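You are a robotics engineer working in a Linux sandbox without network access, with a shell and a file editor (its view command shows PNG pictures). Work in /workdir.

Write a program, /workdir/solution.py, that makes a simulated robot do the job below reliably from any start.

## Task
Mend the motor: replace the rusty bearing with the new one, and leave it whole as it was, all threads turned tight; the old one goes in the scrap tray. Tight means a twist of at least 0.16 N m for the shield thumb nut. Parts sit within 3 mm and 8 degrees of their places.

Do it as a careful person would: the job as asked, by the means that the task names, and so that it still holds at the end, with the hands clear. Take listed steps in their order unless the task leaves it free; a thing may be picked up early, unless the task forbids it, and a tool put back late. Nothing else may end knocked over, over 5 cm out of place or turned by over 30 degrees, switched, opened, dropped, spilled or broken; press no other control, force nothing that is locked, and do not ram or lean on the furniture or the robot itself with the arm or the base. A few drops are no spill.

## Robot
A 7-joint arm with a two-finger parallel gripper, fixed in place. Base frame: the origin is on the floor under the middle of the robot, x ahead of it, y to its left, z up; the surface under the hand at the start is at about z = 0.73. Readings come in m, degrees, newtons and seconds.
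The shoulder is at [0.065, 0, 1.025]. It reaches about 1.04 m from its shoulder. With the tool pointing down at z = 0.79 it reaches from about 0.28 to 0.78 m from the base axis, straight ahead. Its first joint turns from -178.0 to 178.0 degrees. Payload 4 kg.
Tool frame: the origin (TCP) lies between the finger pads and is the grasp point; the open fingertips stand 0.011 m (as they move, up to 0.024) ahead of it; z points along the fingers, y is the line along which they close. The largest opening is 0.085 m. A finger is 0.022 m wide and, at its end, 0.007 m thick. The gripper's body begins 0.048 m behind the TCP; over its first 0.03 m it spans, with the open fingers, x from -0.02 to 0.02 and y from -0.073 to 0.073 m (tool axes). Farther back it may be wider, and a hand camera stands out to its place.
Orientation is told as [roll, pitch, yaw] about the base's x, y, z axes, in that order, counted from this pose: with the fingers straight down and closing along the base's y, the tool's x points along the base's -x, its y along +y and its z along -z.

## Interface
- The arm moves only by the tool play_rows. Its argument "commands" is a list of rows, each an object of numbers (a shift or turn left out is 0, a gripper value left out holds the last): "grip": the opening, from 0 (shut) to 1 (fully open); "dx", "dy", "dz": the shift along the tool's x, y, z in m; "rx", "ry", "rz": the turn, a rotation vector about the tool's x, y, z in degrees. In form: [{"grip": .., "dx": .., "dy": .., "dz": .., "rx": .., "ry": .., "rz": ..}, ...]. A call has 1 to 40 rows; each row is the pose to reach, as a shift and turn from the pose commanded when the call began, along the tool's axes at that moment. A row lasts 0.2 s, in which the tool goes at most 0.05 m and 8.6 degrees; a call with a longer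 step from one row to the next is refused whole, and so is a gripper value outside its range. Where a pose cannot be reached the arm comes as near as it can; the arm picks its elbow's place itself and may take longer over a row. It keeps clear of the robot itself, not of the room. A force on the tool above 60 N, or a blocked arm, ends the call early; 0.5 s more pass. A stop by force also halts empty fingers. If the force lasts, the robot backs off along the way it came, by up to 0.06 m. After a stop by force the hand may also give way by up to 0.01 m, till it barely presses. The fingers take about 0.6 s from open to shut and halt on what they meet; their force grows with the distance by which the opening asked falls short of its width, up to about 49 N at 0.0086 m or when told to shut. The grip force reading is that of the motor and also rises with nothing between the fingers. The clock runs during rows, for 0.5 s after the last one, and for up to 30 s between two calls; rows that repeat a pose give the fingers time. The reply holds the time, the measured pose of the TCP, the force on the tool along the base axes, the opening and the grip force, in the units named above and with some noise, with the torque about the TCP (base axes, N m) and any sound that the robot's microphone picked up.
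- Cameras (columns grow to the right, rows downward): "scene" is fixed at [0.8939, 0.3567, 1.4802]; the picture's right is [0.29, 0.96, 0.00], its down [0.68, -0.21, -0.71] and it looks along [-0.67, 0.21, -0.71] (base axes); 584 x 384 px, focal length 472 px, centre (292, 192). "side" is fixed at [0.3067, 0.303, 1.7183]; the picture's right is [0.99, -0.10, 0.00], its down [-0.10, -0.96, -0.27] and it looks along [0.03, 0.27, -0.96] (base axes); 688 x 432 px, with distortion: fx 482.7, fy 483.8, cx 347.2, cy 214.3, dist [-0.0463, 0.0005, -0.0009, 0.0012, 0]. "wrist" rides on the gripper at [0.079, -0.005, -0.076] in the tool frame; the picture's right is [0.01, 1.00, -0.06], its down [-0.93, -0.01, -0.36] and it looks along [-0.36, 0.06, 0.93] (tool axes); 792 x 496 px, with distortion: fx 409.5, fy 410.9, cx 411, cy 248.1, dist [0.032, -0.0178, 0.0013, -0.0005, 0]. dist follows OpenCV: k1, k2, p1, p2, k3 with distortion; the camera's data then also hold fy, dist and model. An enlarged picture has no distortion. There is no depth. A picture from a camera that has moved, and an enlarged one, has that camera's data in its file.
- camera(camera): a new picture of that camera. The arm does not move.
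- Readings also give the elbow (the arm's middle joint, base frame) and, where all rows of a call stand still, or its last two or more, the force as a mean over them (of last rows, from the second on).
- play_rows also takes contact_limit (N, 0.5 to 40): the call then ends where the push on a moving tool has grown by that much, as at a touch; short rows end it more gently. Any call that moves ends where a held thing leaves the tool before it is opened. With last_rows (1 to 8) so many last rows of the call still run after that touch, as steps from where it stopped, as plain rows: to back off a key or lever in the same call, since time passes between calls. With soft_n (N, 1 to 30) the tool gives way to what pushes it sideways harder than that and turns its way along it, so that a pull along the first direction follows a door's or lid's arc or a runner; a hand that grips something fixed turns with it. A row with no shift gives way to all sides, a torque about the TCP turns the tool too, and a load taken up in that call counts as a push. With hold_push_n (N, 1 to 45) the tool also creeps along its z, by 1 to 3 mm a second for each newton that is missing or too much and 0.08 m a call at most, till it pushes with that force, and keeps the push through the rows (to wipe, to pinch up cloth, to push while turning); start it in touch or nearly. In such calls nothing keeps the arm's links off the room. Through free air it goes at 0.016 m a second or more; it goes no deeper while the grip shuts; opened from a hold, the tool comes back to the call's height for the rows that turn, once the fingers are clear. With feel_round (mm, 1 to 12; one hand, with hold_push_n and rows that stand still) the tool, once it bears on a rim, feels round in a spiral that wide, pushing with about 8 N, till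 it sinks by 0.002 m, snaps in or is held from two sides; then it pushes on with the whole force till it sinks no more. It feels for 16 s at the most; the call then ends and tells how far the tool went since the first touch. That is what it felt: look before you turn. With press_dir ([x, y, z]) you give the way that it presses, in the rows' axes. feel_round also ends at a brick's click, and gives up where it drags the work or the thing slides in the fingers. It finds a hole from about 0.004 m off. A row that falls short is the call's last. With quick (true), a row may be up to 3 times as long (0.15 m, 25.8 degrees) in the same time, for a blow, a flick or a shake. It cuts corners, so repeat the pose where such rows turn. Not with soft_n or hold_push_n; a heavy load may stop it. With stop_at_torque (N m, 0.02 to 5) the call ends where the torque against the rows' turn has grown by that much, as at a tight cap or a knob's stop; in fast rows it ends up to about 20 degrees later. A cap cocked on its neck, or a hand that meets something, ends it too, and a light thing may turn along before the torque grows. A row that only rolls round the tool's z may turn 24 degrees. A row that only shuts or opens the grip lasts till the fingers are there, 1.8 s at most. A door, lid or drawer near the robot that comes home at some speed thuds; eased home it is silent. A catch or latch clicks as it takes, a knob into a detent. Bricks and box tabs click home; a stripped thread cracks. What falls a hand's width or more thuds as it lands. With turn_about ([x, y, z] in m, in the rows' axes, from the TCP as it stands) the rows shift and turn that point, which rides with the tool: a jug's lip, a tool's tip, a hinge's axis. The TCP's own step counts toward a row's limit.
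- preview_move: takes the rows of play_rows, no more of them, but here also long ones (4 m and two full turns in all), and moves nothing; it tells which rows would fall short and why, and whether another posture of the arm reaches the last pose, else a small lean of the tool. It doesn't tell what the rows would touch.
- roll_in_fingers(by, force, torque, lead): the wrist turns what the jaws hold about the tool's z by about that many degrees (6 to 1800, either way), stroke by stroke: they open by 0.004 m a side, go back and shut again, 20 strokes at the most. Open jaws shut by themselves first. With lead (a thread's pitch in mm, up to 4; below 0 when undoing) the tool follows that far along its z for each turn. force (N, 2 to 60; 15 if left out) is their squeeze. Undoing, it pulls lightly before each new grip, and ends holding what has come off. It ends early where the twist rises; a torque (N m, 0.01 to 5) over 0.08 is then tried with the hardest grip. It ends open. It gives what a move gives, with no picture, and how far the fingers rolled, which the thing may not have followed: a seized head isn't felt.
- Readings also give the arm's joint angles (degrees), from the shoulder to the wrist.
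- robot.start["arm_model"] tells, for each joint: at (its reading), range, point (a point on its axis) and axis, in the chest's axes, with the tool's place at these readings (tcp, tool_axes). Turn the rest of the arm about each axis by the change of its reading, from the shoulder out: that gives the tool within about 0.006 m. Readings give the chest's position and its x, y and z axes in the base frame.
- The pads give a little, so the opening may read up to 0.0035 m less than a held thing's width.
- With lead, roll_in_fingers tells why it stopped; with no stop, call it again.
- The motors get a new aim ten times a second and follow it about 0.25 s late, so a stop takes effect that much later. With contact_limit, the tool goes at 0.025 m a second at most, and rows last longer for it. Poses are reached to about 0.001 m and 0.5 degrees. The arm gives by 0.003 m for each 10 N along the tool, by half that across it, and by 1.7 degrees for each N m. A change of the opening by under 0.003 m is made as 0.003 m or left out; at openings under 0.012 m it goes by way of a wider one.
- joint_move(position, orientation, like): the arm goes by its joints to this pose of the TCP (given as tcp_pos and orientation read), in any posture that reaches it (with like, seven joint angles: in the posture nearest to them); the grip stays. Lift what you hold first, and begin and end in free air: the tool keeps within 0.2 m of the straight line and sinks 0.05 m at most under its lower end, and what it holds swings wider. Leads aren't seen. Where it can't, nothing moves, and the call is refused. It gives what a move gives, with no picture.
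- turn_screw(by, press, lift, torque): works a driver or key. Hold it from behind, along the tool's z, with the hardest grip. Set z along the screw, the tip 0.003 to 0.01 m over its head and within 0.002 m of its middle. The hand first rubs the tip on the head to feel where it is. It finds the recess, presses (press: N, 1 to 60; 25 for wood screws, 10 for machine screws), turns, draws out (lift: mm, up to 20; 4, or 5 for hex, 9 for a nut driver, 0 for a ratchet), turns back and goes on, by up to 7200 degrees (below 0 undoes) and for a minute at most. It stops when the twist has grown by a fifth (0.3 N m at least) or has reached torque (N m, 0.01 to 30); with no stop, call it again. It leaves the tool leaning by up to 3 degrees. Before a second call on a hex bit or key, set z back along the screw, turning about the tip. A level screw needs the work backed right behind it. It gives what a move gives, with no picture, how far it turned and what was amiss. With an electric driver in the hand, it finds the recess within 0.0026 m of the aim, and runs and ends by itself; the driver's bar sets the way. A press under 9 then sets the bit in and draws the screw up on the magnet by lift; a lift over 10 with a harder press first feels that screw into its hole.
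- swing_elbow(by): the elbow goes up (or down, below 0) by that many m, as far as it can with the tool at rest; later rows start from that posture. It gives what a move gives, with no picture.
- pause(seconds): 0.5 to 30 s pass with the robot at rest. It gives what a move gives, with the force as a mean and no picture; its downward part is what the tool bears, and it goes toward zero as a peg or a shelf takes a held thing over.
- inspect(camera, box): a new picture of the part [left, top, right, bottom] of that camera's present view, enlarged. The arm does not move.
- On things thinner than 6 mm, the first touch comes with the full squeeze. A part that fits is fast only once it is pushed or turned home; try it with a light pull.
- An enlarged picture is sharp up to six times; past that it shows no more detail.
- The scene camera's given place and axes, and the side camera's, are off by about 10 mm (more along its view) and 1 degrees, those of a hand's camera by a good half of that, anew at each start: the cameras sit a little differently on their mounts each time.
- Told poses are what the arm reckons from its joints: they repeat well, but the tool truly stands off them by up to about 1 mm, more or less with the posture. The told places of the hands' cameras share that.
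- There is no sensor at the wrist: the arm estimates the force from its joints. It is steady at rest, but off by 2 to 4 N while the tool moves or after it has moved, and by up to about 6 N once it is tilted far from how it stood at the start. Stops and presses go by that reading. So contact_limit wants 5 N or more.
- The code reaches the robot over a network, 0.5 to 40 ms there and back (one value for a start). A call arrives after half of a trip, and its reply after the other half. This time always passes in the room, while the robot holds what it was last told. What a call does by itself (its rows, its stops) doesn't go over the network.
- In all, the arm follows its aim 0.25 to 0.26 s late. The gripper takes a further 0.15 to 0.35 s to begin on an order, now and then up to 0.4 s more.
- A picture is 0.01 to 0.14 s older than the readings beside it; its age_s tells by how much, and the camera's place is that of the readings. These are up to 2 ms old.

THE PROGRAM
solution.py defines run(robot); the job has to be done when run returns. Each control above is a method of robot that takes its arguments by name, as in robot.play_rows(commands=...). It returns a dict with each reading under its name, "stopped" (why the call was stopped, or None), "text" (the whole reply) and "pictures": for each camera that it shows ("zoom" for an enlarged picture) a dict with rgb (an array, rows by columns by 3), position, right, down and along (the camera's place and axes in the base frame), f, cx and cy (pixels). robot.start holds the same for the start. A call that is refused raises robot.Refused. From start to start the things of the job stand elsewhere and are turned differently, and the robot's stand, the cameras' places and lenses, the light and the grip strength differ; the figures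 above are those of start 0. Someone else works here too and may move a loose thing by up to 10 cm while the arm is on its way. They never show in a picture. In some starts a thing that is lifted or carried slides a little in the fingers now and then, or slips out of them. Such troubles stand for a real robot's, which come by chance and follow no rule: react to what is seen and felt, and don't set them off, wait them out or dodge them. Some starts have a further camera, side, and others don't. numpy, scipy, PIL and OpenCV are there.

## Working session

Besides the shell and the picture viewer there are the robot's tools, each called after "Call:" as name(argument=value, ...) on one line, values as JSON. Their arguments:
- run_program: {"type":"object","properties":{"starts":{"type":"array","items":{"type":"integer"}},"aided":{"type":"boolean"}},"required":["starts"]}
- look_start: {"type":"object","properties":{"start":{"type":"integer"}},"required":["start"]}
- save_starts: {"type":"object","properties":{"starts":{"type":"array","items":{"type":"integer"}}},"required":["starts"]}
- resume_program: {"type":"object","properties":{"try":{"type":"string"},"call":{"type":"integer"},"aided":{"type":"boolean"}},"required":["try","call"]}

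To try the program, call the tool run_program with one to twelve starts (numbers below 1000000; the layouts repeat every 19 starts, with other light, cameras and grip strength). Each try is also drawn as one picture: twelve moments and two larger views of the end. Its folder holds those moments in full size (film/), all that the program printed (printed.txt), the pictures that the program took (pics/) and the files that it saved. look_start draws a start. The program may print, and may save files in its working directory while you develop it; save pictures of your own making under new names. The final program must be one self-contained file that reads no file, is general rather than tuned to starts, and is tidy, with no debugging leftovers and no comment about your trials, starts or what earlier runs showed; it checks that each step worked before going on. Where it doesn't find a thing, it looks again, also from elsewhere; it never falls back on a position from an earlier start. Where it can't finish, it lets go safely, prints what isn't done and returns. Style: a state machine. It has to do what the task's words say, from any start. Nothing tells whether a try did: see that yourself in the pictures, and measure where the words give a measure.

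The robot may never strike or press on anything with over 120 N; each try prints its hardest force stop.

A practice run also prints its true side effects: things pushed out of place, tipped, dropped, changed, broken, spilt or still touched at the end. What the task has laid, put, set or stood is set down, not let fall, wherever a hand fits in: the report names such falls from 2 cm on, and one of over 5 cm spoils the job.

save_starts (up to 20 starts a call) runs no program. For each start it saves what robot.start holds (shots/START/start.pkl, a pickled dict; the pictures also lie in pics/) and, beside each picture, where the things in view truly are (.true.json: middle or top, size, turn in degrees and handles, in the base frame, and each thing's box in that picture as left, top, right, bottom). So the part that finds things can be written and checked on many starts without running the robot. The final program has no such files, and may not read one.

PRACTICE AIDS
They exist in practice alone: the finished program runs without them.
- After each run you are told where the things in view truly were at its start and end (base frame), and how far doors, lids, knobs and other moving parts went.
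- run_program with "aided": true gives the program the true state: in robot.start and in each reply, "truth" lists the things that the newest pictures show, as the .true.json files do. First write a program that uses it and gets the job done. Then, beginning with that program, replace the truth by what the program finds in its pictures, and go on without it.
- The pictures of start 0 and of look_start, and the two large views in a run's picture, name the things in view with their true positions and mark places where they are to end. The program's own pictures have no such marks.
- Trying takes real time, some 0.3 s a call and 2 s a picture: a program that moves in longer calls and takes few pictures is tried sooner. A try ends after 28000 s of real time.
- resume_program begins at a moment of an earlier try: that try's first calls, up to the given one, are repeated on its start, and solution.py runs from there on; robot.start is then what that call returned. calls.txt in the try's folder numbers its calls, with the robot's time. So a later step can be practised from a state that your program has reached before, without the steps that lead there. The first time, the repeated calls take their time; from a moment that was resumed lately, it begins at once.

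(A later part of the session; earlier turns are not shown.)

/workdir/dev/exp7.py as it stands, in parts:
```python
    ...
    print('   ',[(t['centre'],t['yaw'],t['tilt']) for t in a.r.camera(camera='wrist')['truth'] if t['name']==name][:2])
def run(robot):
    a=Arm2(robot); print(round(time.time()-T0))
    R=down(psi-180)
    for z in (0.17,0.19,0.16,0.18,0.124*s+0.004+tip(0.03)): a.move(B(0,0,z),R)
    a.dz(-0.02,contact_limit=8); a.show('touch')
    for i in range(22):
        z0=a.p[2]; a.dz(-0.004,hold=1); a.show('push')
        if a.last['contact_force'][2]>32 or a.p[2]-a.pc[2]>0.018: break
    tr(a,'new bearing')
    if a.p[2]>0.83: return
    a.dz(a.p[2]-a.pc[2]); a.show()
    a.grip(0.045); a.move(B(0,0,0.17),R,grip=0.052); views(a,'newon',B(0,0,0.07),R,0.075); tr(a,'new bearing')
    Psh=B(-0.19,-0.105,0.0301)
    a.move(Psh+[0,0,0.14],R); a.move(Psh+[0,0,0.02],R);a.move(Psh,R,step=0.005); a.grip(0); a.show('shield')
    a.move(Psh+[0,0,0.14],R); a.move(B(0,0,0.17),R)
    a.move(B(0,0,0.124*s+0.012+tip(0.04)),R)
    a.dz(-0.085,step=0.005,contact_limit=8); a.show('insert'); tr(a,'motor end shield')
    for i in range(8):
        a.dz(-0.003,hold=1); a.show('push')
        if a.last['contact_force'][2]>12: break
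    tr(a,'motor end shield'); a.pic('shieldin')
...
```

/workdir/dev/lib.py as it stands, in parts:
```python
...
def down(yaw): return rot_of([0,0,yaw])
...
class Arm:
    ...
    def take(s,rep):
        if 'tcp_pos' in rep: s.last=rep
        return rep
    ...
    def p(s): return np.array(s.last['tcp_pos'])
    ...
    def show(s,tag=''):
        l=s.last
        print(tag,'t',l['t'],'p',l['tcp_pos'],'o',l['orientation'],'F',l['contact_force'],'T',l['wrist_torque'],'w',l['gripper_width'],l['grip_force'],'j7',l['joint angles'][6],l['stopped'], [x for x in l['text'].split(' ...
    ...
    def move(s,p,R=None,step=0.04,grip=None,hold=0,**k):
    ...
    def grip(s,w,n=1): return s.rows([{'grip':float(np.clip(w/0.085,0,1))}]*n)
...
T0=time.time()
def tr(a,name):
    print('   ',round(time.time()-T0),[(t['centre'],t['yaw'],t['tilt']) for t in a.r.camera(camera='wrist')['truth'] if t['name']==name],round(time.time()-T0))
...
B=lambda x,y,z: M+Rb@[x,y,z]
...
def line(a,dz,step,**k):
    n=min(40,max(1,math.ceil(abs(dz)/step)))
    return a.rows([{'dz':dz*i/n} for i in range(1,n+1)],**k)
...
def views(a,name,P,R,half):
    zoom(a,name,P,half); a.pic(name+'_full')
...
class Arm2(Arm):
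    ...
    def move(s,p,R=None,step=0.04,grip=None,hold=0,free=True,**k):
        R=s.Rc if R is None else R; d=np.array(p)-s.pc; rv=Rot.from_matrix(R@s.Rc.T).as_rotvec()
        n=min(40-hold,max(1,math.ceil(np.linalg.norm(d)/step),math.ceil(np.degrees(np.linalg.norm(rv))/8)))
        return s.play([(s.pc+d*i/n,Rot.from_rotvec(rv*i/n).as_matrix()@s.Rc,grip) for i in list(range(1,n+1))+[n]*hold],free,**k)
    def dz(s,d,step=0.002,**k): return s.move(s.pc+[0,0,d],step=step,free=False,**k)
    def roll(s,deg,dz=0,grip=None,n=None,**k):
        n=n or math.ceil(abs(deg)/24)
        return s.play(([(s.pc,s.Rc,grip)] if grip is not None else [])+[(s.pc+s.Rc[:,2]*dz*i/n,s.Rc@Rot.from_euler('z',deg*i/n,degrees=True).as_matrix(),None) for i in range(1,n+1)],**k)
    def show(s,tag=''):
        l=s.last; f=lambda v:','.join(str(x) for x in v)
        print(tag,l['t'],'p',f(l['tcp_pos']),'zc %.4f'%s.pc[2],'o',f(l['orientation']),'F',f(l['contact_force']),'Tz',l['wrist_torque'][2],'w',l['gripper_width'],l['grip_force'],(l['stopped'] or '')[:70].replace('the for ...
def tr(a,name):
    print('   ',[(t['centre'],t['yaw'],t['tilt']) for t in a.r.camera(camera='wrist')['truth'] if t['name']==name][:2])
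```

Call:
resume_program(try="006_start0", call=238, aided=true)

```text
start 0: the program ran to its end; ended at 615 s after 59 calls; force stops 0; side effects: motor cap was dropped, not set down; picture: runs/009_start0/film.png
truly, at the start (base frame, m): new bearing middle [0.418, 0.512, 0.747], turned 9.0 degrees; motor end shield middle [0.254, 0.585, 0.806], turned 9.0 degrees; motor fan middle [0.253, 0.592, 0.831], turned 9.0 degrees; shield thumb nut middle [0.197, 0.576, 0.81], turned 120.0 degrees; shield thumb nut middle [0.311, 0.595, 0.809], turned -115.0 degrees; shaft cap middle [0.254, 0.585, 0.859], turned 9.0 degrees; motor scrap top [0.533, 0.531, 0.746], turned 9.0 degrees; fan motor middle [0.254, 0.585, 0.802], turned 9.0 degrees; motor job board middle [0.256, 0.576, 0.736], turned 9.0 degrees
truly, at the end (base frame, m): new bearing middle [0.254, 0.586, 0.805], turned 9.0 degrees; motor end shield middle [0.084, 0.451, 0.752], turned 9.0 degrees; motor fan middle [0.028, 0.606, 0.763], turned 9.0 degrees; shield thumb nut middle [0.212, 0.462, 0.75], turned -94.0 degrees; shield thumb nut middle [0.332, 0.482, 0.75], turned -125.0 degrees; shaft cap middle [0.335, 0.668, 0.749], turned 8.0 degrees; rusty bearing middle [0.534, 0.532, 0.751], turned 9.0 degrees; motor scrap top [0.534, 0.531, 0.746], turned 9.0 degrees; fan motor middle [0.254, 0.586, 0.802], turned 9.0 degrees; motor job board middle [0.256, 0.576, 0.736], turned 9.0 degrees; scrap tray middle [0.534, 0.531, 0.753], turned 9.0 degrees; motor leaflet middle [0.227, 0.923, 0.863], turned -2.0 degrees
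0 o 0.3,0.0,-170.8 F -0.7,-1.1,2.7 Tz 0.03 w 0.0175 0.2 stopped in row 5: the force on the tool changed by as much as was aske  
    [([0.254, 0.586, 0.861], 9.0, 0)]
push 585.4 p 0.2535,0.5859,0.8899 zc 0.8860 o 0.1,0.1,-170.8 F -1.1,-2.5,8.1 Tz 0.02 w 0.0175 0.2   
push 586.7 p 0.2535,0.586,0.8898 zc 0.8820 o 0.1,0.1,-170.8 F -1.5,-4.2,13.8 Tz 0.04 w 0.0175 0.5   
push 588.0 p 0.2535,0.5859,0.8897 zc 0.8780 o -0.1,0.2,-170.8 F -2.3,-4.0,19.0 Tz 0.03 w 0.0175 1.4   
push 589.8 p 0.2532,0.5867,0.887 zc 0.8740 o -0.5,0.4,-170.8 F -2.4,-4.0,20.4 Tz 0.09 w 0.0149 3.3   
push 591.1 p 0.2536,0.5865,0.8862 zc 0.8700 o -0.5,0.4,-170.8 F -3.1,-5.7,24.5 Tz 0.09 w 0.0149 3.9   
push 592.4 p 0.2532,0.5868,0.8818 zc 0.8660 o -0.5,0.4,-170.9 F -3.8,-5.8,24.8 Tz 0.09 w 0.0149 4.7   
push 593.8 p 0.2536,0.5865,0.8778 zc 0.8620 o -0.4,0.4,-170.9 F -3.4,-5.3,25.0 Tz 0.1 w 0.0149 4.6   
push 595.1 p 0.2535,0.5865,0.874 zc 0.8580 o -0.4,0.4,-170.9 F -3.6,-5.8,24.8 Tz 0.13 w 0.0149 4.5   
push 596.4 p 0.2536,0.5865,0.8695 zc 0.8540 o -0.4,0.4,-170.9 F -3.6,-5.8,24.9 Tz 0.13 w 0.0149 3.8   
push 597.7 p 0.2536,0.5868,0.8661 zc 0.8500 o -0.4,0.4,-170.9 F -4.0,-6.0,24.9 Tz 0.12 w 0.0149 4.6   
push 599.0 p 0.2536,0.5866,0.8613 zc 0.8460 o -0.4,0.4,-170.9 F -3.2,-5.5,25.7 Tz 0.15 w 0.0149 4.3   
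push 600.3 p 0.2536,0.5867,0.8578 zc 0.8420 o -0.4,0.4,-170.9 F -3.0,-5.4,26.0 Tz 0.14 w 0.0149 3.8   
push 601.7 p 0.2537,0.5868,0.8537 zc 0.8380 o -0.4,0.4,-170.9 F -3.1,-6.5,26.0 Tz 0.14 w 0.0149 4.4   
push 603.0 p 0.2536,0.5868,0.85 zc 0.8340 o -0.4,0.4,-170.9 F -3.0,-6.3,26.5 Tz 0.11 w 0.0149 3.8   
push 604.3 p 0.2536,0.5868,0.8454 zc 0.8300 o -0.4,0.4,-170.9 F -2.4,-5.9,25.8 Tz 0.13 w 0.0149 3.9   
push 605.6 p 0.2535,0.5868,0.8416 zc 0.8260 o -0.4,0.4,-170.8 F -2.1,-5.5,25.6 Tz 0.12 w 0.0149 4.1   
push 606.9 p 0.2535,0.5869,0.8374 zc 0.8220 o -0.3,0.4,-170.8 F -2.4,-6.4,25.2 Tz 0.09 w 0.0149 4.6   
push 608.3 p 0.2535,0.5869,0.8338 zc 0.8180 o -0.3,0.4,-170.8 F -2.0,-5.8,24.8 Tz 0.13 w 0.0149 3.6   
push 609.6 p 0.2535,0.5869,0.8334 zc 0.8140 o -0.4,0.4,-170.8 F -1.9,-5.7,30.1 Tz 0.14 w 0.0149 4.2   
push 610.9 p 0.2535,0.587,0.8334 zc 0.8100 o -0.4,0.5,-170.8 F -2.2,-7.8,36.0 Tz 0.15 w 0.0149 3.3   
push 612.2 p 0.2534,0.5871,0.8334 zc 0.8060 o -0.4,0.5,-170.8 F -2.7,-9.9,41.8 Tz 0.13 w 0.0151 4.8   
push 613.5 p 0.2534,0.5873,0.8333 zc 0.8020 o -0.3,0.5,-170.8 F -3.0,-11.3,46.3 Tz 0.15 w 0.0151 5.4   
    [([0.254, 0.586, 0.804], 9.0, 0)]
    [([0.254, 0.586, 0.805], 9.0, 0)]
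```

```bash
cd /workdir/runs/009_start0; head -c -2400 printed.txt | cut -c1-110
```

```text
0
touch 553.0 p 0.2544,0.5855,0.8843 zc 0.8843 o 0.0,0.3,-170.7 F -0.1,-2.1,2.7 Tz 0.05 w 0.0308 48.7 stopped in
    [([0.254, 0.585, 0.863], 9.0, 0)]
pre 554.2 p 0.2544,0.5855,0.8842 zc 0.8803 o -0.1,0.4,-170.7 F 0.9,-4.4,8.4 Tz 0.06 w 0.0308 48.8   
wig0.0005 556.7 p 0.2544,0.5856,0.8841 zc 0.8803 o -0.1,0.4,-170.7 F 0.9,-4.4,8.3 Tz 0.07 w 0.0308 48.8   
pre 557.5 p 0.2544,0.5856,0.8841 zc 0.8801 o -0.1,0.4,-170.7 F 0.8,-4.4,8.2 Tz 0.06 w 0.0308 49.0   
wig0.001 560.0 p 0.2544,0.5856,0.884 zc 0.8801 o -0.1,0.4,-170.8 F 0.9,-4.4,8.3 Tz 0.06 w 0.0308 48.2   
pre 560.7 p 0.2544,0.5856,0.884 zc 0.8800 o -0.1,0.4,-170.8 F 0.9,-4.3,8.3 Tz 0.05 w 0.0308 48.7   
wig0.001 563.2 p 0.2544,0.5856,0.884 zc 0.8800 o -0.1,0.4,-170.8 F 0.8,-4.2,8.3 Tz 0.07 w 0.0308 49.3   
pre 563.9 p 0.2544,0.5856,0.884 zc 0.8800 o -0.1,0.4,-170.8 F 0.8,-4.2,8.3 Tz 0.05 w 0.0308 48.9   
wig0.0015 566.5 p 0.2545,0.5857,0.8838 zc 0.8800 o -0.1,0.0,-170.8 F 0.6,-4.1,8.4 Tz 0.07 w 0.0308 48.1   
pre 567.2 p 0.2545,0.5857,0.8838 zc 0.8798 o -0.1,0.0,-170.8 F 0.6,-4.0,8.4 Tz 0.06 w 0.0308 48.8   
wig0.0015 569.7 p 0.2548,0.5856,0.8837 zc 0.8798 o -0.1,0.0,-170.8 F 0.4,-4.3,8.2 Tz 0.06 w 0.0308 48.7   
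pre 570.4 p 0.2548,0.5856,0.8837 zc 0.8797 o -0.1,0.0,-170.8 F 0.3,-4.3,8.2 Tz 0.06 w 0.0308 48.2   
wig0.002 572.9 p 0.2548,0.5856,0.8835 zc 0.8797 o -0.1,0.0,-170.8 F 0.1,-4.0,8.1 Tz 0.03 w 0.0308 48.6   
pre 573.6 p 0.2548,0.5856,0.8835 zc 0.8795 o 0.0,0.0,-170.8 F 0.1,-4.0,8.1 Tz 0.04 w 0.0308 49.1   
wig0.002 576.2 p 0.2548,0.5857,0.8834 zc 0.8795 o -0.1,0.0,-170.8 F 0.0,-3.8,8.0 Tz 0.03 w 0.0308 49.2   
    [([0.254, 0.585, 0.863], 9.0, 0)]
go 578.2 p 0.2546,0.5854,0.8816 zc 0.8816 o -0.2,0.2,-170.8 F -0.4,-2.2,2.8 Tz 0.09 w 0.0308 48.6 stopped in r
    [([0.254, 0.585, 0.861], 9.0, 0)]
    [([0.254, 0.585, 0.861], 9.0, 0)]
touch 584.0 p 0.2537,0.586,0.89 zc 0.8900 o 0.3,0.0,-170.8 F -0.7,-1.1,2.7 Tz 0.03 w 0.0175 0.2 stopped in row
```

```bash
cd /workdir
tail -1 runs/009_start0/calls.txt
python3 - <<'EOF'
src=open('dev/exp7.py').read()
body=src[src.index("    Psh=B(-0.19"):]
open('solution.py','w').write(open('dev/lib.py').read()+'''
def run(robot):
    a=Arm2(robot); print(round(time.time()-T0))
    R=down(psi-180)
    a.take(robot.joint_move(position=list(B(0,0,0.17)),orientation=[0,0,psi-180],like=a.last['joint angles'])); a.pc=B(0,0,0.17); a.Rc=R; a.var[:]=0
    a.grip(0.052)
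'''+body)
EOF
```

```text
297 614.7 s camera
```

Call:
resume_program(try="009_start0", call=297, aided=true)

```text
start 0: the program ran to its end; ended at 898 s after 116 calls; force stops 0; side effects: motor cap was dropped, not set down; picture: runs/010_start0/film.png
truly, at the start (base frame, m): new bearing middle [0.418, 0.512, 0.747], turned 9.0 degrees; motor end shield middle [0.254, 0.585, 0.806], turned 9.0 degrees; motor fan middle [0.253, 0.592, 0.831], turned 9.0 degrees; shield thumb nut middle [0.197, 0.576, 0.81], turned 120.0 degrees; shield thumb nut middle [0.311, 0.595, 0.809], turned -115.0 degrees; shaft cap middle [0.254, 0.585, 0.859], turned 9.0 degrees; motor scrap top [0.533, 0.531, 0.746], turned 9.0 degrees; fan motor middle [0.254, 0.585, 0.802], turned 9.0 degrees; motor job board middle [0.256, 0.576, 0.736], turned 9.0 degrees
truly, at the end (base frame, m): new bearing middle [0.254, 0.586, 0.805], turned 9.0 degrees; motor end shield middle [0.253, 0.585, 0.806], turned 9.0 degrees; motor fan middle [0.027, 0.606, 0.763], turned 9.0 degrees; shield thumb nut middle [0.197, 0.576, 0.808], turned 72.0 degrees; shield thumb nut middle [0.311, 0.595, 0.812], turned -156.0 degrees; shaft cap middle [0.334, 0.668, 0.749], turned 8.0 degrees; rusty bearing middle [0.534, 0.532, 0.751], turned 9.0 degrees; motor scrap top [0.533, 0.531, 0.746], turned 9.0 degrees; fan motor middle [0.254, 0.585, 0.802], turned 9.0 degrees; motor job board middle [0.256, 0.576, 0.736], turned 9.0 degrees; scrap tray middle [0.533, 0.531, 0.753], turned 9.0 degrees; motor leaflet middle [0.227, 0.923, 0.863], turned -2.0 degrees
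.808], 77.0, 0), ([0.331, 0.482, 0.75], -125.0, 0)]
stroke 750.5 p 0.1971,0.5768,0.8302 zc 0.8296 o 0.0,-0.2,117.4 F 0.4,0.8,-0.2 Tz 0.08 w 0.0205 22.6   
    [([0.197, 0.576, 0.808], 74.0, 0), ([0.331, 0.482, 0.75], -125.0, 0)]
stroke 756.2 p 0.1966,0.5776,0.8275 zc 0.8292 o -0.1,-0.3,117.4 F 3.2,2.7,0.5 Tz 0.08 w 0.0205 19.3   
    [([0.197, 0.576, 0.808], 73.0, 0), ([0.331, 0.482, 0.75], -125.0, 0)]
roll0.22 773.7 p 0.1971,0.5763,0.8287 zc 0.8287 o -0.1,0.2,177.3 F 0.3,0.3,0.6 Tz 0.08 w 0.0316 0.1 the twist at the wrist rose to the torque asked for  2.0
the twist at the wrist rose to the torque asked for
    [([0.197, 0.576, 0.808], 72.0, 0), ([0.331, 0.482, 0.75], -125.0, 0)]
nut 780.4 p 0.3326,0.4807,0.773 zc 0.7727 o 0.3,0.3,-170.9 F -0.4,-1.3,-0.9 Tz -0.06 w 0.0208 19.7   
insert 788.1 p 0.3109,0.595,0.838 zc 0.8380 o 0.0,-0.1,-98.5 F 1.3,0.2,2.1 Tz -0.03 w 0.0205 18.6 stopped in row 11: the force on the tool changed by as much as was ask  
    [([0.197, 0.576, 0.808], 72.0, 0), ([0.311, 0.595, 0.815], -53.0, 0)]
 788.9 p 0.3109,0.595,0.838 zc 0.8365 o 0.0,-0.1,-98.5 F 1.2,-0.3,3.9 Tz -0.03 w 0.0205 18.2   
stroke 792.8 p 0.3108,0.5945,0.8374 zc 0.8361 o -0.1,0.1,117.4 F -0.9,0.1,2.9 Tz -0.01 w 0.0205 18.9   
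    [([0.197, 0.576, 0.808], 72.0, 0), ([0.311, 0.595, 0.814], 163.0, 0)]
stroke 799.2 p 0.3109,0.595,0.836 zc 0.8360 o 0.1,-0.2,128.0 F -1.0,0.7,0.4 Tz 0.08 w 0.0208 20.0 stopped in row 7: the torque grew by the amount asked; the commanded p  
    [([0.197, 0.576, 0.808], 72.0, 0), ([0.311, 0.595, 0.814], 26.0, 0)]
roll0.22 821.1 p 0.3099,0.5948,0.8357 zc 0.8361 o -0.1,0.1,-171.1 F 1.1,-0.3,1.5 Tz 0.01 w 0.0316 0.0   180.0
None
    [([0.197, 0.576, 0.808], 72.0, 0), ([0.311, 0.595, 0.814], -155.0, 0)]
roll0.35 840.0 p 0.3107,0.5946,0.8356 zc 0.8361 o -0.2,0.2,-171.0 F 0.6,0.4,0.0 Tz -0.18 w 0.0316 0.0   180.0
None
    [([0.197, 0.576, 0.808], 72.0, 0), ([0.311, 0.595, 0.813], 24.0, 0)]
roll0.5 858.9 p 0.3111,0.5945,0.8356 zc 0.8361 o -0.3,0.6,-170.9 F -0.2,-0.2,-0.4 Tz -0.14 w 0.0316 0.0   180.0
None
    [([0.197, 0.576, 0.808], 72.0, 0), ([0.311, 0.595, 0.813], -156.0, 0)]
roll0.8 877.8 p 0.3104,0.5946,0.8351 zc 0.8361 o -0.5,0.8,-171.0 F 0.4,0.7,1.0 Tz -0.05 w 0.0316 0.1   180.0
None
    [([0.197, 0.576, 0.808], 72.0, 0), ([0.311, 0.595, 0.812], 24.0, 0)]
roll1.5 897.0 p 0.311,0.5946,0.8343 zc 0.8361 o -0.4,0.8,-171.2 F -0.6,1.1,0.1 Tz -0.11 w 0.0316 0.1   180.0
None
    [([0.197, 0.576, 0.808], 72.0, 0), ([0.311, 0.595, 0.812], -156.0, 0)]
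```

```bash
cd /workdir/runs/010_start0; head -c -2400 printed.txt | cut -c1-130
```

```text
136
shield 623.4 p 0.0836,0.451,0.7722 zc 0.7721 o 0.0,0.1,-170.8 F 0.4,-0.7,1.9 Tz 0.06 w 0.0413 48.6   
insert 631.1 p 0.2539,0.5862,0.8257 zc 0.8257 o -0.1,0.1,-170.8 F -0.3,0.4,1.9 Tz 0.06 w 0.0413 48.7 stopped in row 17: the force 
    [([0.254, 0.586, 0.806], 9.0, 0)]
push 632.2 p 0.2539,0.5861,0.8256 zc 0.8227 o -0.1,0.2,-170.8 F -0.2,1.1,5.8 Tz 0.0 w 0.0413 48.6   
push 633.3 p 0.2538,0.586,0.8252 zc 0.8197 o -0.2,0.2,-170.8 F -0.5,0.7,9.4 Tz 0.01 w 0.0413 48.2   
push 634.5 p 0.2539,0.5862,0.8248 zc 0.8167 o -0.2,0.3,-170.8 F -0.9,-1.4,14.1 Tz -0.04 w 0.0413 48.6   
    [([0.254, 0.586, 0.806], 9.0, 0)]
nut 643.4 p 0.2129,0.4625,0.7727 zc 0.7728 o 0.1,0.1,-170.7 F -0.2,-0.7,0.6 Tz 0.15 w 0.0205 20.0   
insert 651.4 p 0.1974,0.5768,0.8383 zc 0.8383 o 0.0,0.1,-98.9 F 0.0,0.6,1.2 Tz 0.09 w 0.0205 20.5 stopped in row 12: the force on 
    [([0.197, 0.576, 0.815], -23.0, 0), ([0.332, 0.482, 0.75], -125.0, 0)]
 652.1 p 0.1973,0.5767,0.8383 zc 0.8368 o 0.1,0.2,-98.9 F 0.3,2.1,2.2 Tz 0.09 w 0.0205 20.0   
stroke 654.7 p 0.1974,0.5765,0.8378 zc 0.8364 o -0.1,0.1,117.2 F 0.6,3.7,3.1 Tz 0.16 w 0.0205 20.1   
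    [([0.197, 0.576, 0.814], -167.0, 0), ([0.332, 0.482, 0.75], -125.0, 0)]
stroke 660.4 p 0.1971,0.5768,0.8354 zc 0.8360 o -0.1,-0.3,117.0 F 2.2,0.8,1.4 Tz 0.04 w 0.0208 20.2   
    [([0.197, 0.576, 0.814], 47.0, 0), ([0.332, 0.482, 0.75], -125.0, 0)]
stroke 666.2 p 0.1972,0.577,0.8358 zc 0.8356 o -0.2,0.0,116.9 F 3.0,1.1,1.2 Tz -0.06 w 0.0213 23.9   
stroke 671.4 p 0.1973,0.5767,0.8348 zc 0.8352 o 0.0,-0.2,117.0 F 1.6,1.0,1.0 Tz -0.03 w 0.0213 24.3   
stroke 676.7 p 0.197,0.5771,0.8346 zc 0.8348 o -0.3,-0.1,117.1 F 1.6,0.1,0.9 Tz -0.08 w 0.0208 22.3   
stroke 682.3 p 0.1971,0.5768,0.8343 zc 0.8344 o -0.1,-0.1,116.9 F 1.3,0.2,0.8 Tz 0.02 w 0.0205 19.4   
stroke 687.9 p 0.1971,0.577,0.834 zc 0.8340 o -0.2,0.0,116.8 F 3.1,0.4,-0.2 Tz 0.01 w 0.0208 20.0   
stroke 693.5 p 0.1973,0.5768,0.8334 zc 0.8336 o -0.2,-0.2,117.0 F 2.3,0.2,0.7 Tz 0.01 w 0.0213 24.0   
stroke 699.1 p 0.1973,0.5768,0.833 zc 0.8332 o -0.1,0.1,116.7 F 2.1,-1.3,1.9 Tz 0.03 w 0.0213 24.1   
stroke 705.0 p 0.197,0.5772,0.8327 zc 0.8328 o -0.1,-0.4,117.1 F 4.0,0.7,0.8 Tz 0.01 w 0.0205 22.8   
stroke 710.7 p 0.197,0.5771,0.8326 zc 0.8324 o -0.2,0.0,116.8 F 1.6,1.3,0.2 Tz -0.09 w 0.0205 19.3   
stroke 716.5 p 0.1971,0.5768,0.8318 zc 0.8320 o -0.1,0.0,116.9 F 1.8,1.4,0.9 Tz 0.04 w 0.0208 20.5   
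stroke 722.0 p 0.1973,0.5764,0.8314 zc 0.8316 o -0.1,-0.4,116.9 F 2.9,0.8,0.8 Tz -0.07 w 0.0213 23.7   
stroke 727.8 p 0.197,0.5768,0.8311 zc 0.8312 o -0.2,0.0,117.1 F 2.9,1.0,1.0 Tz -0.16 w 0.0213 24.0   
stroke 733.5 p 0.1971,0.5766,0.8304 zc 0.8308 o -0.1,-0.4,117.2 F 1.6,0.3,1.1 Tz -0.15 w 0.0205 18.1   
    [([0.197, 0.576, 0.809], -19.0, 0), ([0.331, 0.482, 0.75], -125.0, 0)]
stroke 739.1 p 0.1972,0.5765,0.8302 zc 0.8304 o -0.1,-0.3,117.1 F 2.1,1.6,0.7 Tz -0.03 w 0.0205 19.5   
    [([0.197, 0.576, 0.809], -165.0, 0), ([0.331, 0.482, 0.75], -125.0, 0)]
stroke 744.9 p 0.197,0.5767,0.8307 zc 0.8300 o -0.1,0.0,117.2 F 2.1,2.5,0.8 Tz -0.04 w 0.0208 20.7   
    [([0.197, 0.576, 0.808], 77.0, 0), ([0.331, 0.482, 0.75], -125.0, 0)]
stroke 750.5 p 0.1971,0.5768,0.8302 zc 0.8296 o 
```

```bash
cd /workdir
tail -1 runs/010_start0/calls.txt
cat dev/lib.py > solution.py; cat >> solution.py <<'EOF'
def run(robot):
    a=Arm2(robot); print(round(time.time()-T0))
    R=down(psi-180)
    def sync(p):
        a.take(robot.joint_move(position=list(p),orientation=[0,0,psi-180],like=a.last['joint angles'])); a.pc=p; a.Rc=R; a.var[:]=0
    sync(B(0.06*s,0,0.15))
    a.move(B(0.06*s,0,0.0925),down(psi-180+72))
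    for i in range(10):
        a.roll(144,0.0004,grip=0.016,quick=True); a.show('stroke')
        a.roll(-144,grip=0.028,quick=True)
    tr(a,'shield thumb nut')
    a.roll(40,grip=0.028)
    a.grip(0); a.show('grip')
    for i in range(14):
        a.roll(3 if i<8 else 10); a.roll(0,n=1); a.show('slow'); 
        if i%4==1: tr(a,'shield thumb nut')
    a.roll(-50,grip=0.028)
    for tq in (0.22,0.35,1.5):
        a.take(robot.roll_in_fingers(by=90,force=20,torque=tq,lead=1.0)); a.show(f'roll{tq}'); print(a.last['stopped']); tr(a,'shield thumb nut')
    a.pc=a.p;a.Rc=a.R
    a.dz(0.08,0.02); sync(B(0.06*s,0,0.17))
    a.move(B(-0.221,0.05,0.17),R,grip=0.05); views(a,'fandown',B(-0.22,0.05,0.03),R,0.09)
    a.move(B(-0.221,0.05,0.08),R); a.move(B(-0.221,0.05,0.0536),R,step=0.005); a.grip(0); a.show('fan')
    a.move(B(-0.221,0.05,0.19),R); a.move(B(0,0,0.19),R); views(a,'fanheld',a.p-[0,0,0.02],R,0.05)
    a.move(B(0,0,0.178),R); a.dz(-0.07,0.005,contact_limit=8); a.show('fan in'); tr(a,'motor fan')
    if a.p[2]>0.866: return
    a.grip(0.05); a.move(B(0,0,0.17),R,grip=0.034)
    C=np.array([0.334,0.668,0.742])
    a.move(C+[-0.005,-0.01,0.15],R); a.move(C+[0,0,0.08],R);a.show(); views(a,'capdown',C+[0,0,0.015],R,0.03)
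    a.move(C+[0,0,0.027],R,step=0.01); a.grip(0); a.show('cap'); a.move(C+[0,0,0.1],R);  a.move(C+[-0.005,-0.01,0.155],R); a.show()
    a.move(B(0,0,0.165),R); sync(B(0,0,0.165)); views(a,'capheld',a.p-[0,0,0.02],R,0.03)
    a.dz(-0.04,contact_limit=6); a.show('touch')
    for i in range(7):
        a.dz(-0.002,hold=1); a.show('push')
        if a.last['contact_force'][2]>16: break
    tr(a,'shaft cap')
    a.dz(a.p[2]-a.pc[2]); a.grip(0.034); a.dz(0.025,0.02); a.grip(0)
    a.dz(-0.03,contact_limit=6); a.show('touch')
    for i in range(7):
        a.dz(-0.004,hold=1); a.show('push')
    a.dz(0.08,0.02); views(a,'capon',B(0,0,0.12),R,0.03); tr(a,'shaft cap')
EOF
```

```text
413 898.3 s play_rows
```

Call:
resume_program(try="010_start0", call=413, aided=true)

```text
start 0: the program ran to its end; ended at 1038 s after 81 calls; force stops 0; side effects: motor fan is still touched; motor cap was dropped, not set down; picture: runs/011_start0/film.png
truly, at the start (base frame, m): new bearing middle [0.418, 0.512, 0.747], turned 9.0 degrees; motor end shield middle [0.254, 0.585, 0.806], turned 9.0 degrees; motor fan middle [0.253, 0.592, 0.831], turned 9.0 degrees; shield thumb nut middle [0.197, 0.576, 0.81], turned 120.0 degrees; shield thumb nut middle [0.311, 0.595, 0.809], turned -115.0 degrees; shaft cap middle [0.254, 0.585, 0.859], turned 9.0 degrees; motor scrap top [0.533, 0.531, 0.746], turned 9.0 degrees; fan motor middle [0.254, 0.585, 0.802], turned 9.0 degrees; motor job board middle [0.256, 0.576, 0.736], turned 9.0 degrees
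truly, at the end (base frame, m): new bearing middle [0.255, 0.586, 0.805], turned 9.0 degrees; motor end shield middle [0.255, 0.585, 0.806], turned 9.0 degrees; motor fan middle [0.254, 0.592, 0.835], turned 9.0 degrees; shield thumb nut middle [0.198, 0.577, 0.808], turned 72.0 degrees; shield thumb nut middle [0.312, 0.594, 0.808], turned 34.0 degrees; shaft cap middle [0.334, 0.668, 0.749], turned 8.0 degrees; rusty bearing middle [0.534, 0.532, 0.751], turned 9.0 degrees; motor scrap top [0.533, 0.531, 0.746], turned 9.0 degrees; fan motor middle [0.255, 0.586, 0.802], turned 9.0 degrees; motor job board middle [0.256, 0.576, 0.736], turned 9.0 degrees; scrap tray middle [0.533, 0.531, 0.753], turned 9.0 degrees; motor leaflet middle [0.227, 0.923, 0.863], turned -2.0 degrees
67.6 p 0.3111,0.5947,0.8307 zc 0.8305 o -0.1,-0.2,-147.5 F -0.4,1.4,0.1 Tz -0.01 w 0.0205 49.0   
slow 969.0 p 0.3111,0.5947,0.8307 zc 0.8305 o -0.1,-0.2,-150.3 F -0.9,1.6,0.1 Tz 0.06 w 0.0205 48.8   
slow 970.4 p 0.3112,0.5947,0.8307 zc 0.8305 o -0.1,-0.3,-153.4 F -1.6,1.2,2.0 Tz 0.1 w 0.0205 48.5   
slow 971.9 p 0.3112,0.5947,0.8306 zc 0.8305 o 0.0,-0.1,-156.2 F -1.3,1.4,1.8 Tz 0.09 w 0.0208 48.3   
    [([0.197, 0.576, 0.808], 72.0, 0), ([0.311, 0.595, 0.808], 42.0, 0)]
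slow 973.3 p 0.3111,0.5946,0.8307 zc 0.8305 o 0.0,-0.2,-159.2 F -1.0,1.6,1.0 Tz 0.27 w 0.0208 48.1   
slow 974.8 p 0.3112,0.5946,0.8306 zc 0.8305 o 0.0,-0.2,-162.0 F -0.9,1.5,1.3 Tz 0.1 w 0.0208 48.7   
slow 976.2 p 0.3112,0.5947,0.8306 zc 0.8305 o 0.1,0.1,-172.5 F 0.0,1.1,1.0 Tz 0.01 w 0.0213 49.3   
slow 977.6 p 0.311,0.5947,0.8305 zc 0.8305 o 0.0,0.1,177.2 F 0.0,0.4,0.2 Tz -0.15 w 0.0208 48.3   
    [([0.197, 0.576, 0.808], 72.0, 0), ([0.311, 0.595, 0.808], 35.0, 0)]
slow 979.1 p 0.3112,0.5947,0.8305 zc 0.8305 o 0.0,0.0,167.6 F 1.2,0.7,0.5 Tz 0.08 w 0.0208 48.7   
slow 980.5 p 0.3111,0.595,0.8303 zc 0.8305 o 0.0,-0.1,157.7 F -0.1,-0.1,1.3 Tz 0.09 w 0.0213 48.7   
slow 982.7 p 0.3115,0.5948,0.8304 zc 0.8305 o 0.0,-0.1,147.1 F 2.4,0.0,0.0 Tz -0.18 w 0.0208 48.5   
slow 984.1 p 0.3104,0.5958,0.8304 zc 0.8305 o -0.2,0.0,137.9 F 2.5,1.5,1.1 Tz 0.06 w 0.0205 48.4   
    [([0.197, 0.576, 0.808], 72.0, 0), ([0.311, 0.595, 0.808], 35.0, 0)]
roll0.22 998.9 p 0.3115,0.5947,0.8301 zc 0.8305 o -0.1,-0.4,168.4 F -0.3,0.6,0.2 Tz -0.16 w 0.0316 0.1 the twist at the wrist rose to the torque asked for  15.0
the twist at the wrist rose to the torque asked for
    [([0.198, 0.576, 0.808], 72.0, 0), ([0.312, 0.595, 0.808], 35.0, 0)]
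roll0.35 1010.1 p 0.3119,0.5946,0.8304 zc 0.8305 o -0.1,-0.4,164.0 F -1.6,0.0,0.6 Tz -0.06 w 0.0316 0.1 the twist at the wrist rose to the torque asked for  2.0
the twist at the wrist rose to the torque asked for
    [([0.198, 0.576, 0.808], 72.0, 0), ([0.312, 0.595, 0.808], 34.0, 0)]
roll1.5 1017.6 p 0.3127,0.5949,0.8302 zc 0.8305 o 0.2,-0.1,73.9 F 0.0,0.1,-0.5 Tz -0.07 w 0.0316 0.0   90.0
None
    [([0.198, 0.577, 0.808], 72.0, 0), ([0.312, 0.594, 0.808], 34.0, 0)]
fan 1031.0 p 0.0275,0.5989,0.7954 zc 0.7956 o 0.1,-0.1,-170.7 F -0.9,-0.7,2.3 Tz -0.02 w 0.0365 49.1   
fan in 1038.1 p 0.2541,0.5854,0.8674 zc 0.8674 o 0.1,0.1,-170.7 F 0.7,1.0,0.6 Tz 0.02 w 0.0365 48.3 stopped in row 14: the force on the tool changed by as much as was ask  
    [([0.254, 0.592, 0.835], 9.0, 1)]
```

```bash
cd /workdir/runs/011_start0; head -c -2400 printed.txt | cut -c1-150 | sed 's/\[(\[0.197[^)]*), //'
```

```text
500
stroke 904.8 p 0.3108,0.5949,0.8342 zc 0.8341 o 0.0,-0.1,117.3 F 0.6,0.8,2.0 Tz 0.05 w 0.0213 23.7   
stroke 910.9 p 0.311,0.5944,0.8336 zc 0.8337 o 0.0,-0.1,117.5 F 0.3,-1.5,1.5 Tz 0.22 w 0.0205 18.3   
stroke 916.8 p 0.311,0.5946,0.8331 zc 0.8333 o 0.0,0.2,117.2 F 0.9,-2.6,1.6 Tz 0.13 w 0.0205 19.4   
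stroke 922.7 p 0.3109,0.5947,0.8328 zc 0.8329 o 0.1,0.0,117.1 F 0.6,-0.5,0.7 Tz 0.0 w 0.0208 20.1   
stroke 928.6 p 0.3109,0.5946,0.8326 zc 0.8325 o 0.1,0.0,117.4 F -0.1,-1.4,-0.4 Tz 0.04 w 0.0213 24.1   
stroke 934.8 p 0.3108,0.5946,0.832 zc 0.8321 o 0.1,0.1,117.2 F 0.5,-0.5,1.1 Tz 0.1 w 0.0213 23.0   
stroke 940.5 p 0.3108,0.5946,0.8315 zc 0.8317 o 0.0,0.1,117.1 F 1.4,-1.2,2.0 Tz 0.07 w 0.0205 18.6   
stroke 946.2 p 0.3109,0.5948,0.8317 zc 0.8313 o -0.1,0.1,117.3 F 1.7,-0.9,1.4 Tz -0.13 w 0.0205 18.9   
stroke 951.9 p 0.3107,0.5953,0.8318 zc 0.8309 o -0.1,0.0,117.5 F -1.1,-1.1,1.8 Tz 0.05 w 0.0208 21.0   
stroke 958.1 p 0.3103,0.5956,0.8312 zc 0.8305 o -0.2,-0.2,117.4 F -0.5,0.6,2.6 Tz 0.08 w 0.0208 22.8   
    ([0.311, 0.595, 0.808], 49.0, 0)]
grip 963.2 p 0.311,0.5947,0.8307 zc 0.8305 o -0.1,-0.1,-138.8 F -0.6,-0.6,1.4 Tz -0.22 w 0.0208 48.9   
slow 964.6 p 0.311,0.5947,0.8307 zc 0.8305 o -0.1,-0.2,-141.6 F -0.2,0.3,0.4 Tz -0.06 w 0.0208 48.1   
slow 966.1 p 0.311,0.5947,0.8307 zc 0.8305 o -0.1,-0.2,-144.5 F -0.2,0.3,0.1 Tz -0.01 w 0.0205 48.8   
    ([0.311, 0.595, 0.808], 49.0, 0)]
slow 967.6 p 0.3111,0.5947,0.8307 zc 0.8305 o -0.1,-0.2,-147.5 F -0.4,1.4,0.1 Tz -0.01 w 0.0205 49.0   
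sl
```

```bash
cd /workdir
cat > dev/vis.py <<'EOF'
import math
from dataclasses import dataclass, replace

import cv2
import numpy as np
from scipy.optimize import least_squares
from scipy.spatial.transform import Rotation

MM = 0.001


def spin(degrees):
    """Rotation matrix about z."""
    return Rotation.from_euler("z", degrees, degrees=True).as_matrix()


def turn(vector):
    """Rotation matrix of a rotation vector in radians."""
    return Rotation.from_rotvec(vector).as_matrix()


def ring(radius, z, x=0.0, start=0.0, end=360.0):
    """Edge samples (point and tangent, in mm) along a level circle or arc."""
    count = int(np.clip(radius * 4, 24, 72) * (end - start) / 360)
    a = np.radians(np.linspace(start, end, count, endpoint=False))
    c, s = np.cos(a), np.sin(a)
    return np.c_[x + radius * c, radius * s, z + 0 * a, -s, c, 0 * a]


def chain(corners, gap=4.0):
    """Edge samples along straight lines through the corners (mm)."""
    samples = []
    for a, b in zip(np.array(corners[:-1], float), np.array(corners[1:], float)):
        length = np.linalg.norm(b - a)
        count = max(1, round(length / gap))
        samples += [np.r_[a + (b - a) * (i + 0.5) / count, (b - a) / length] for i in range(count)]
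    return np.array(samples)


def repeated(edges, times, first=0.0):
    """The edges copied evenly round the z axis."""
    turns = [spin(first + 360 * i / times) for i in range(times)]
    return np.vstack([np.c_[edges[:, :3] @ r.T, edges[:, 3:] @ r.T] for r in turns])


def raised(edges, z):
    return edges + [0, 0, z, 0, 0, 0]


@dataclass
class Pose:
    """Where a part is: the middle of its foot, its heading (degrees) and its size."""
    at: np.ndarray
    yaw: float = 0.0
    size: float = 1.0
    tilt: tuple = (0.0, 0.0)
    support: float = 0.0

    def axes(self):
        return turn([*self.tilt, 0]) @ spin(self.yaw)

    def point(self, local_mm):
        return self.at + np.asarray(local_mm) * MM * self.size @ self.axes().T


class View:
    """One picture with its camera's place, corrected by the mount's measured error."""

    def __init__(self, picture, error=np.zeros(6)):
        self.rgb = np.asarray(picture["rgb"], np.float32)
        self.focal = np.array([picture["f"], picture.get("fy", picture["f"])])
        self.centre = np.array([picture["cx"], picture["cy"]]) - 0.5
        self.dist = picture.get("dist", np.zeros(5))
        self.told_at = np.array(picture["position"], float)
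        told = np.array([picture[k] for k in ("right", "down", "along")], float).T
        self.told_axes = Rotation.from_matrix(told).as_matrix()
        self.correct(error)
        soft = cv2.GaussianBlur(self.rgb, (0, 0), 1.0)
        self.slopes = [cv2.Sobel(soft, cv2.CV_32F, *d, scale=0.125) for d in ((1, 0), (0, 1))]

    def correct(self, error):
        self.at = self.told_at + self.told_axes @ error[:3]
        self.axes = self.told_axes @ turn(error[3:])

    def project(self, points):
        local = (points - self.at) @ self.axes
        depth = np.maximum(local[..., 2], 1e-3)
        x, y = local[..., 0] / depth, local[..., 1] / depth
        k1, k2, p1, p2, k3 = self.dist
        r2 = np.minimum(x * x + y * y, 2.5)
        gain = 1 + r2 * (k1 + r2 * (k2 + r2 * k3))
        bent = np.stack([x * gain + 2 * p1 * x * y + p2 * (r2 + 2 * x * x),
                         y * gain + p1 * (r2 + 2 * y * y) + 2 * p2 * x * y], -1)
        return bent * self.focal + self.centre

    def pixels_per_m(self, point):
        return self.focal[0] / ((point - self.at) @ self.axes[:, 2])

    def inside(self, pixels, margin=2):
        size = np.array(self.rgb.shape[1::-1])
        return np.all((pixels > margin) & (pixels < size - 1 - margin), -1)

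    def colours(self, points):
        return sample(self.rgb, self.project(points))

    def from_above(self, middle, half, cell):
        """The picture laid onto the level plane through middle: colours, validity, places."""
        steps = np.arange(-round(half / cell), round(half / cell) + 1) * cell
        x, y = np.meshgrid(steps, steps)
        places = np.stack([x, y, 0 * x], -1) + middle
        pixels = self.project(places)
        blur = max(0.5, 0.4 * cell * self.pixels_per_m(middle))
        return sample(cv2.GaussianBlur(self.rgb, (0, 0), blur), pixels), self.inside(pixels), places

    def outline(self, edges, pose):
        """Pixels and unit normals of a part's edge samples."""
        pixels = self.project(pose.point(edges[:, :3]))
        along = self.project(pose.point(edges[:, :3] + 0.1 * edges[:, 3:])) - pixels
        along /= np.linalg.norm(along, axis=1, keepdims=True) + 1e-12
        return pixels, np.c_[-along[:, 1], along[:, 0]]

    def strength(self, pixels, normals):
        """Contrast of edges that run square to the normals, at pixels of shape (n, m, 2)."""
        gx, gy = (sample(g, pixels) for g in self.slopes)
        nx, ny = normals[:, None, :1], normals[:, None, 1:]
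        across = ((gx * nx + gy * ny) ** 2).sum(-1)
        along = ((gy * nx - gx * ny) ** 2).sum(-1)
        return np.sqrt(across) * (across > 6 * along) * self.inside(pixels)

    def snap(self, edges, pose, reach):
        """Pairs each edge sample with the picture's best edge within reach (m) of it."""
        pixels, normals = self.outline(edges, pose)
        span = max(2.5, reach * self.pixels_per_m(pose.point(edges[:, :3].mean(0))))
        shifts = np.linspace(-span, span, 2 * math.ceil(span * 1.5) + 1)
        profile = self.strength(pixels[:, None] + shifts[None, :, None] * normals[:, None], normals)
        left, mid, right = profile[:, :-2], profile[:, 1:-1], profile[:, 2:]
        peaks = mid * ((mid >= left) & (mid > right) & (left > 0) & (right > 0) & (mid > 2.5))
        best = (np.sqrt(peaks) * np.exp(-(shifts[1:-1] / span) ** 2)).argmax(1)
        rows = np.arange(len(best))
        a, b, c = left[rows, best], mid[rows, best], right[rows, best]
        shift = shifts[best + 1] + (shifts[1] - shifts[0]) * (a - c) / (2 * (a - 2 * b + c) - 1e-9)
        found = peaks[rows, best] > 0
        return edges[found, :3], (pixels + shift[:, None] * normals)[found], normals[found]


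def sample(image, pixels):
    grid = np.clip(pixels, -1e4, 1e4).astype(np.float32)
    flat = grid.ndim == 2
    out = cv2.remap(image, grid[None] if flat else grid, None, cv2.INTER_LINEAR,
                    borderMode=cv2.BORDER_REPLICATE)
    return out[0] if flat else out
EOF
cat > dev/t1.py <<'EOF'
import sys,pickle; sys.path.insert(0,'/workdir/dev')
from vis import *
L=lambda f: pickle.load(open('/workdir/runs/'+f+'.pkl','rb'))['pic']
# pixel convention: full vs zoom
for n,P,h in (('006_start0/new',[0.418,0.512,0.752],0.022),('006_start0/shieldon',[0.254,0.585,0.8],0.05),('006_start0/nutdown',[0.332,0.482,0.757],0.02)):
    a=View(L(n)).from_above(np.array(P),h,h/200)[0].mean(2); v=View(L(n+'_full')); b=v.from_above(np.array(P),h,h/200)[0].mean(2)
    W=np.eye(2,3,dtype=np.float32); cv2.findTransformECC(cv2.GaussianBlur(a,(0,0),3),cv2.GaussianBlur(b,(0,0),3),W,cv2.MOTION_TRANSLATION)
    d=np.r_[W[:,2]*h/200,0]; print(n,v.project(np.array(P)+d)-v.project(np.array(P)))
s=0.9625
ims=[]
for n,P,h in (('003_start0/fandown',[0.0287,0.5997,0.742+0.022*s],0.085),('002_start0/mz9',[0.254,0.5853,0.742+0.092*s],0.085),('003_start0/shield1',[0.254,0.5853,0.742+0.060*s],0.085)):
    im=View(L(n)).from_above(np.array(P),h*s,h*s/255)[0][::-1].astype(np.uint8).copy()
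    for k in range(-8,9):
        cv2.line(im,(255+30*k,250),(255+30*k,260),(255,0,0));cv2.line(im,(250,255+30*k),(260,255+30*k),(255,0,0))
    ims.append(im)
cv2.imwrite('/tmp/m.png',np.hstack(ims)[:,:,::-1])
EOF
python3 dev/t1.py
```

```text
006_start0/new [-0.37657319  0.49060168]
006_start0/shieldon [-0.115463    0.17014571]
006_start0/nutdown [ 0.01821996 -0.03679541]
```

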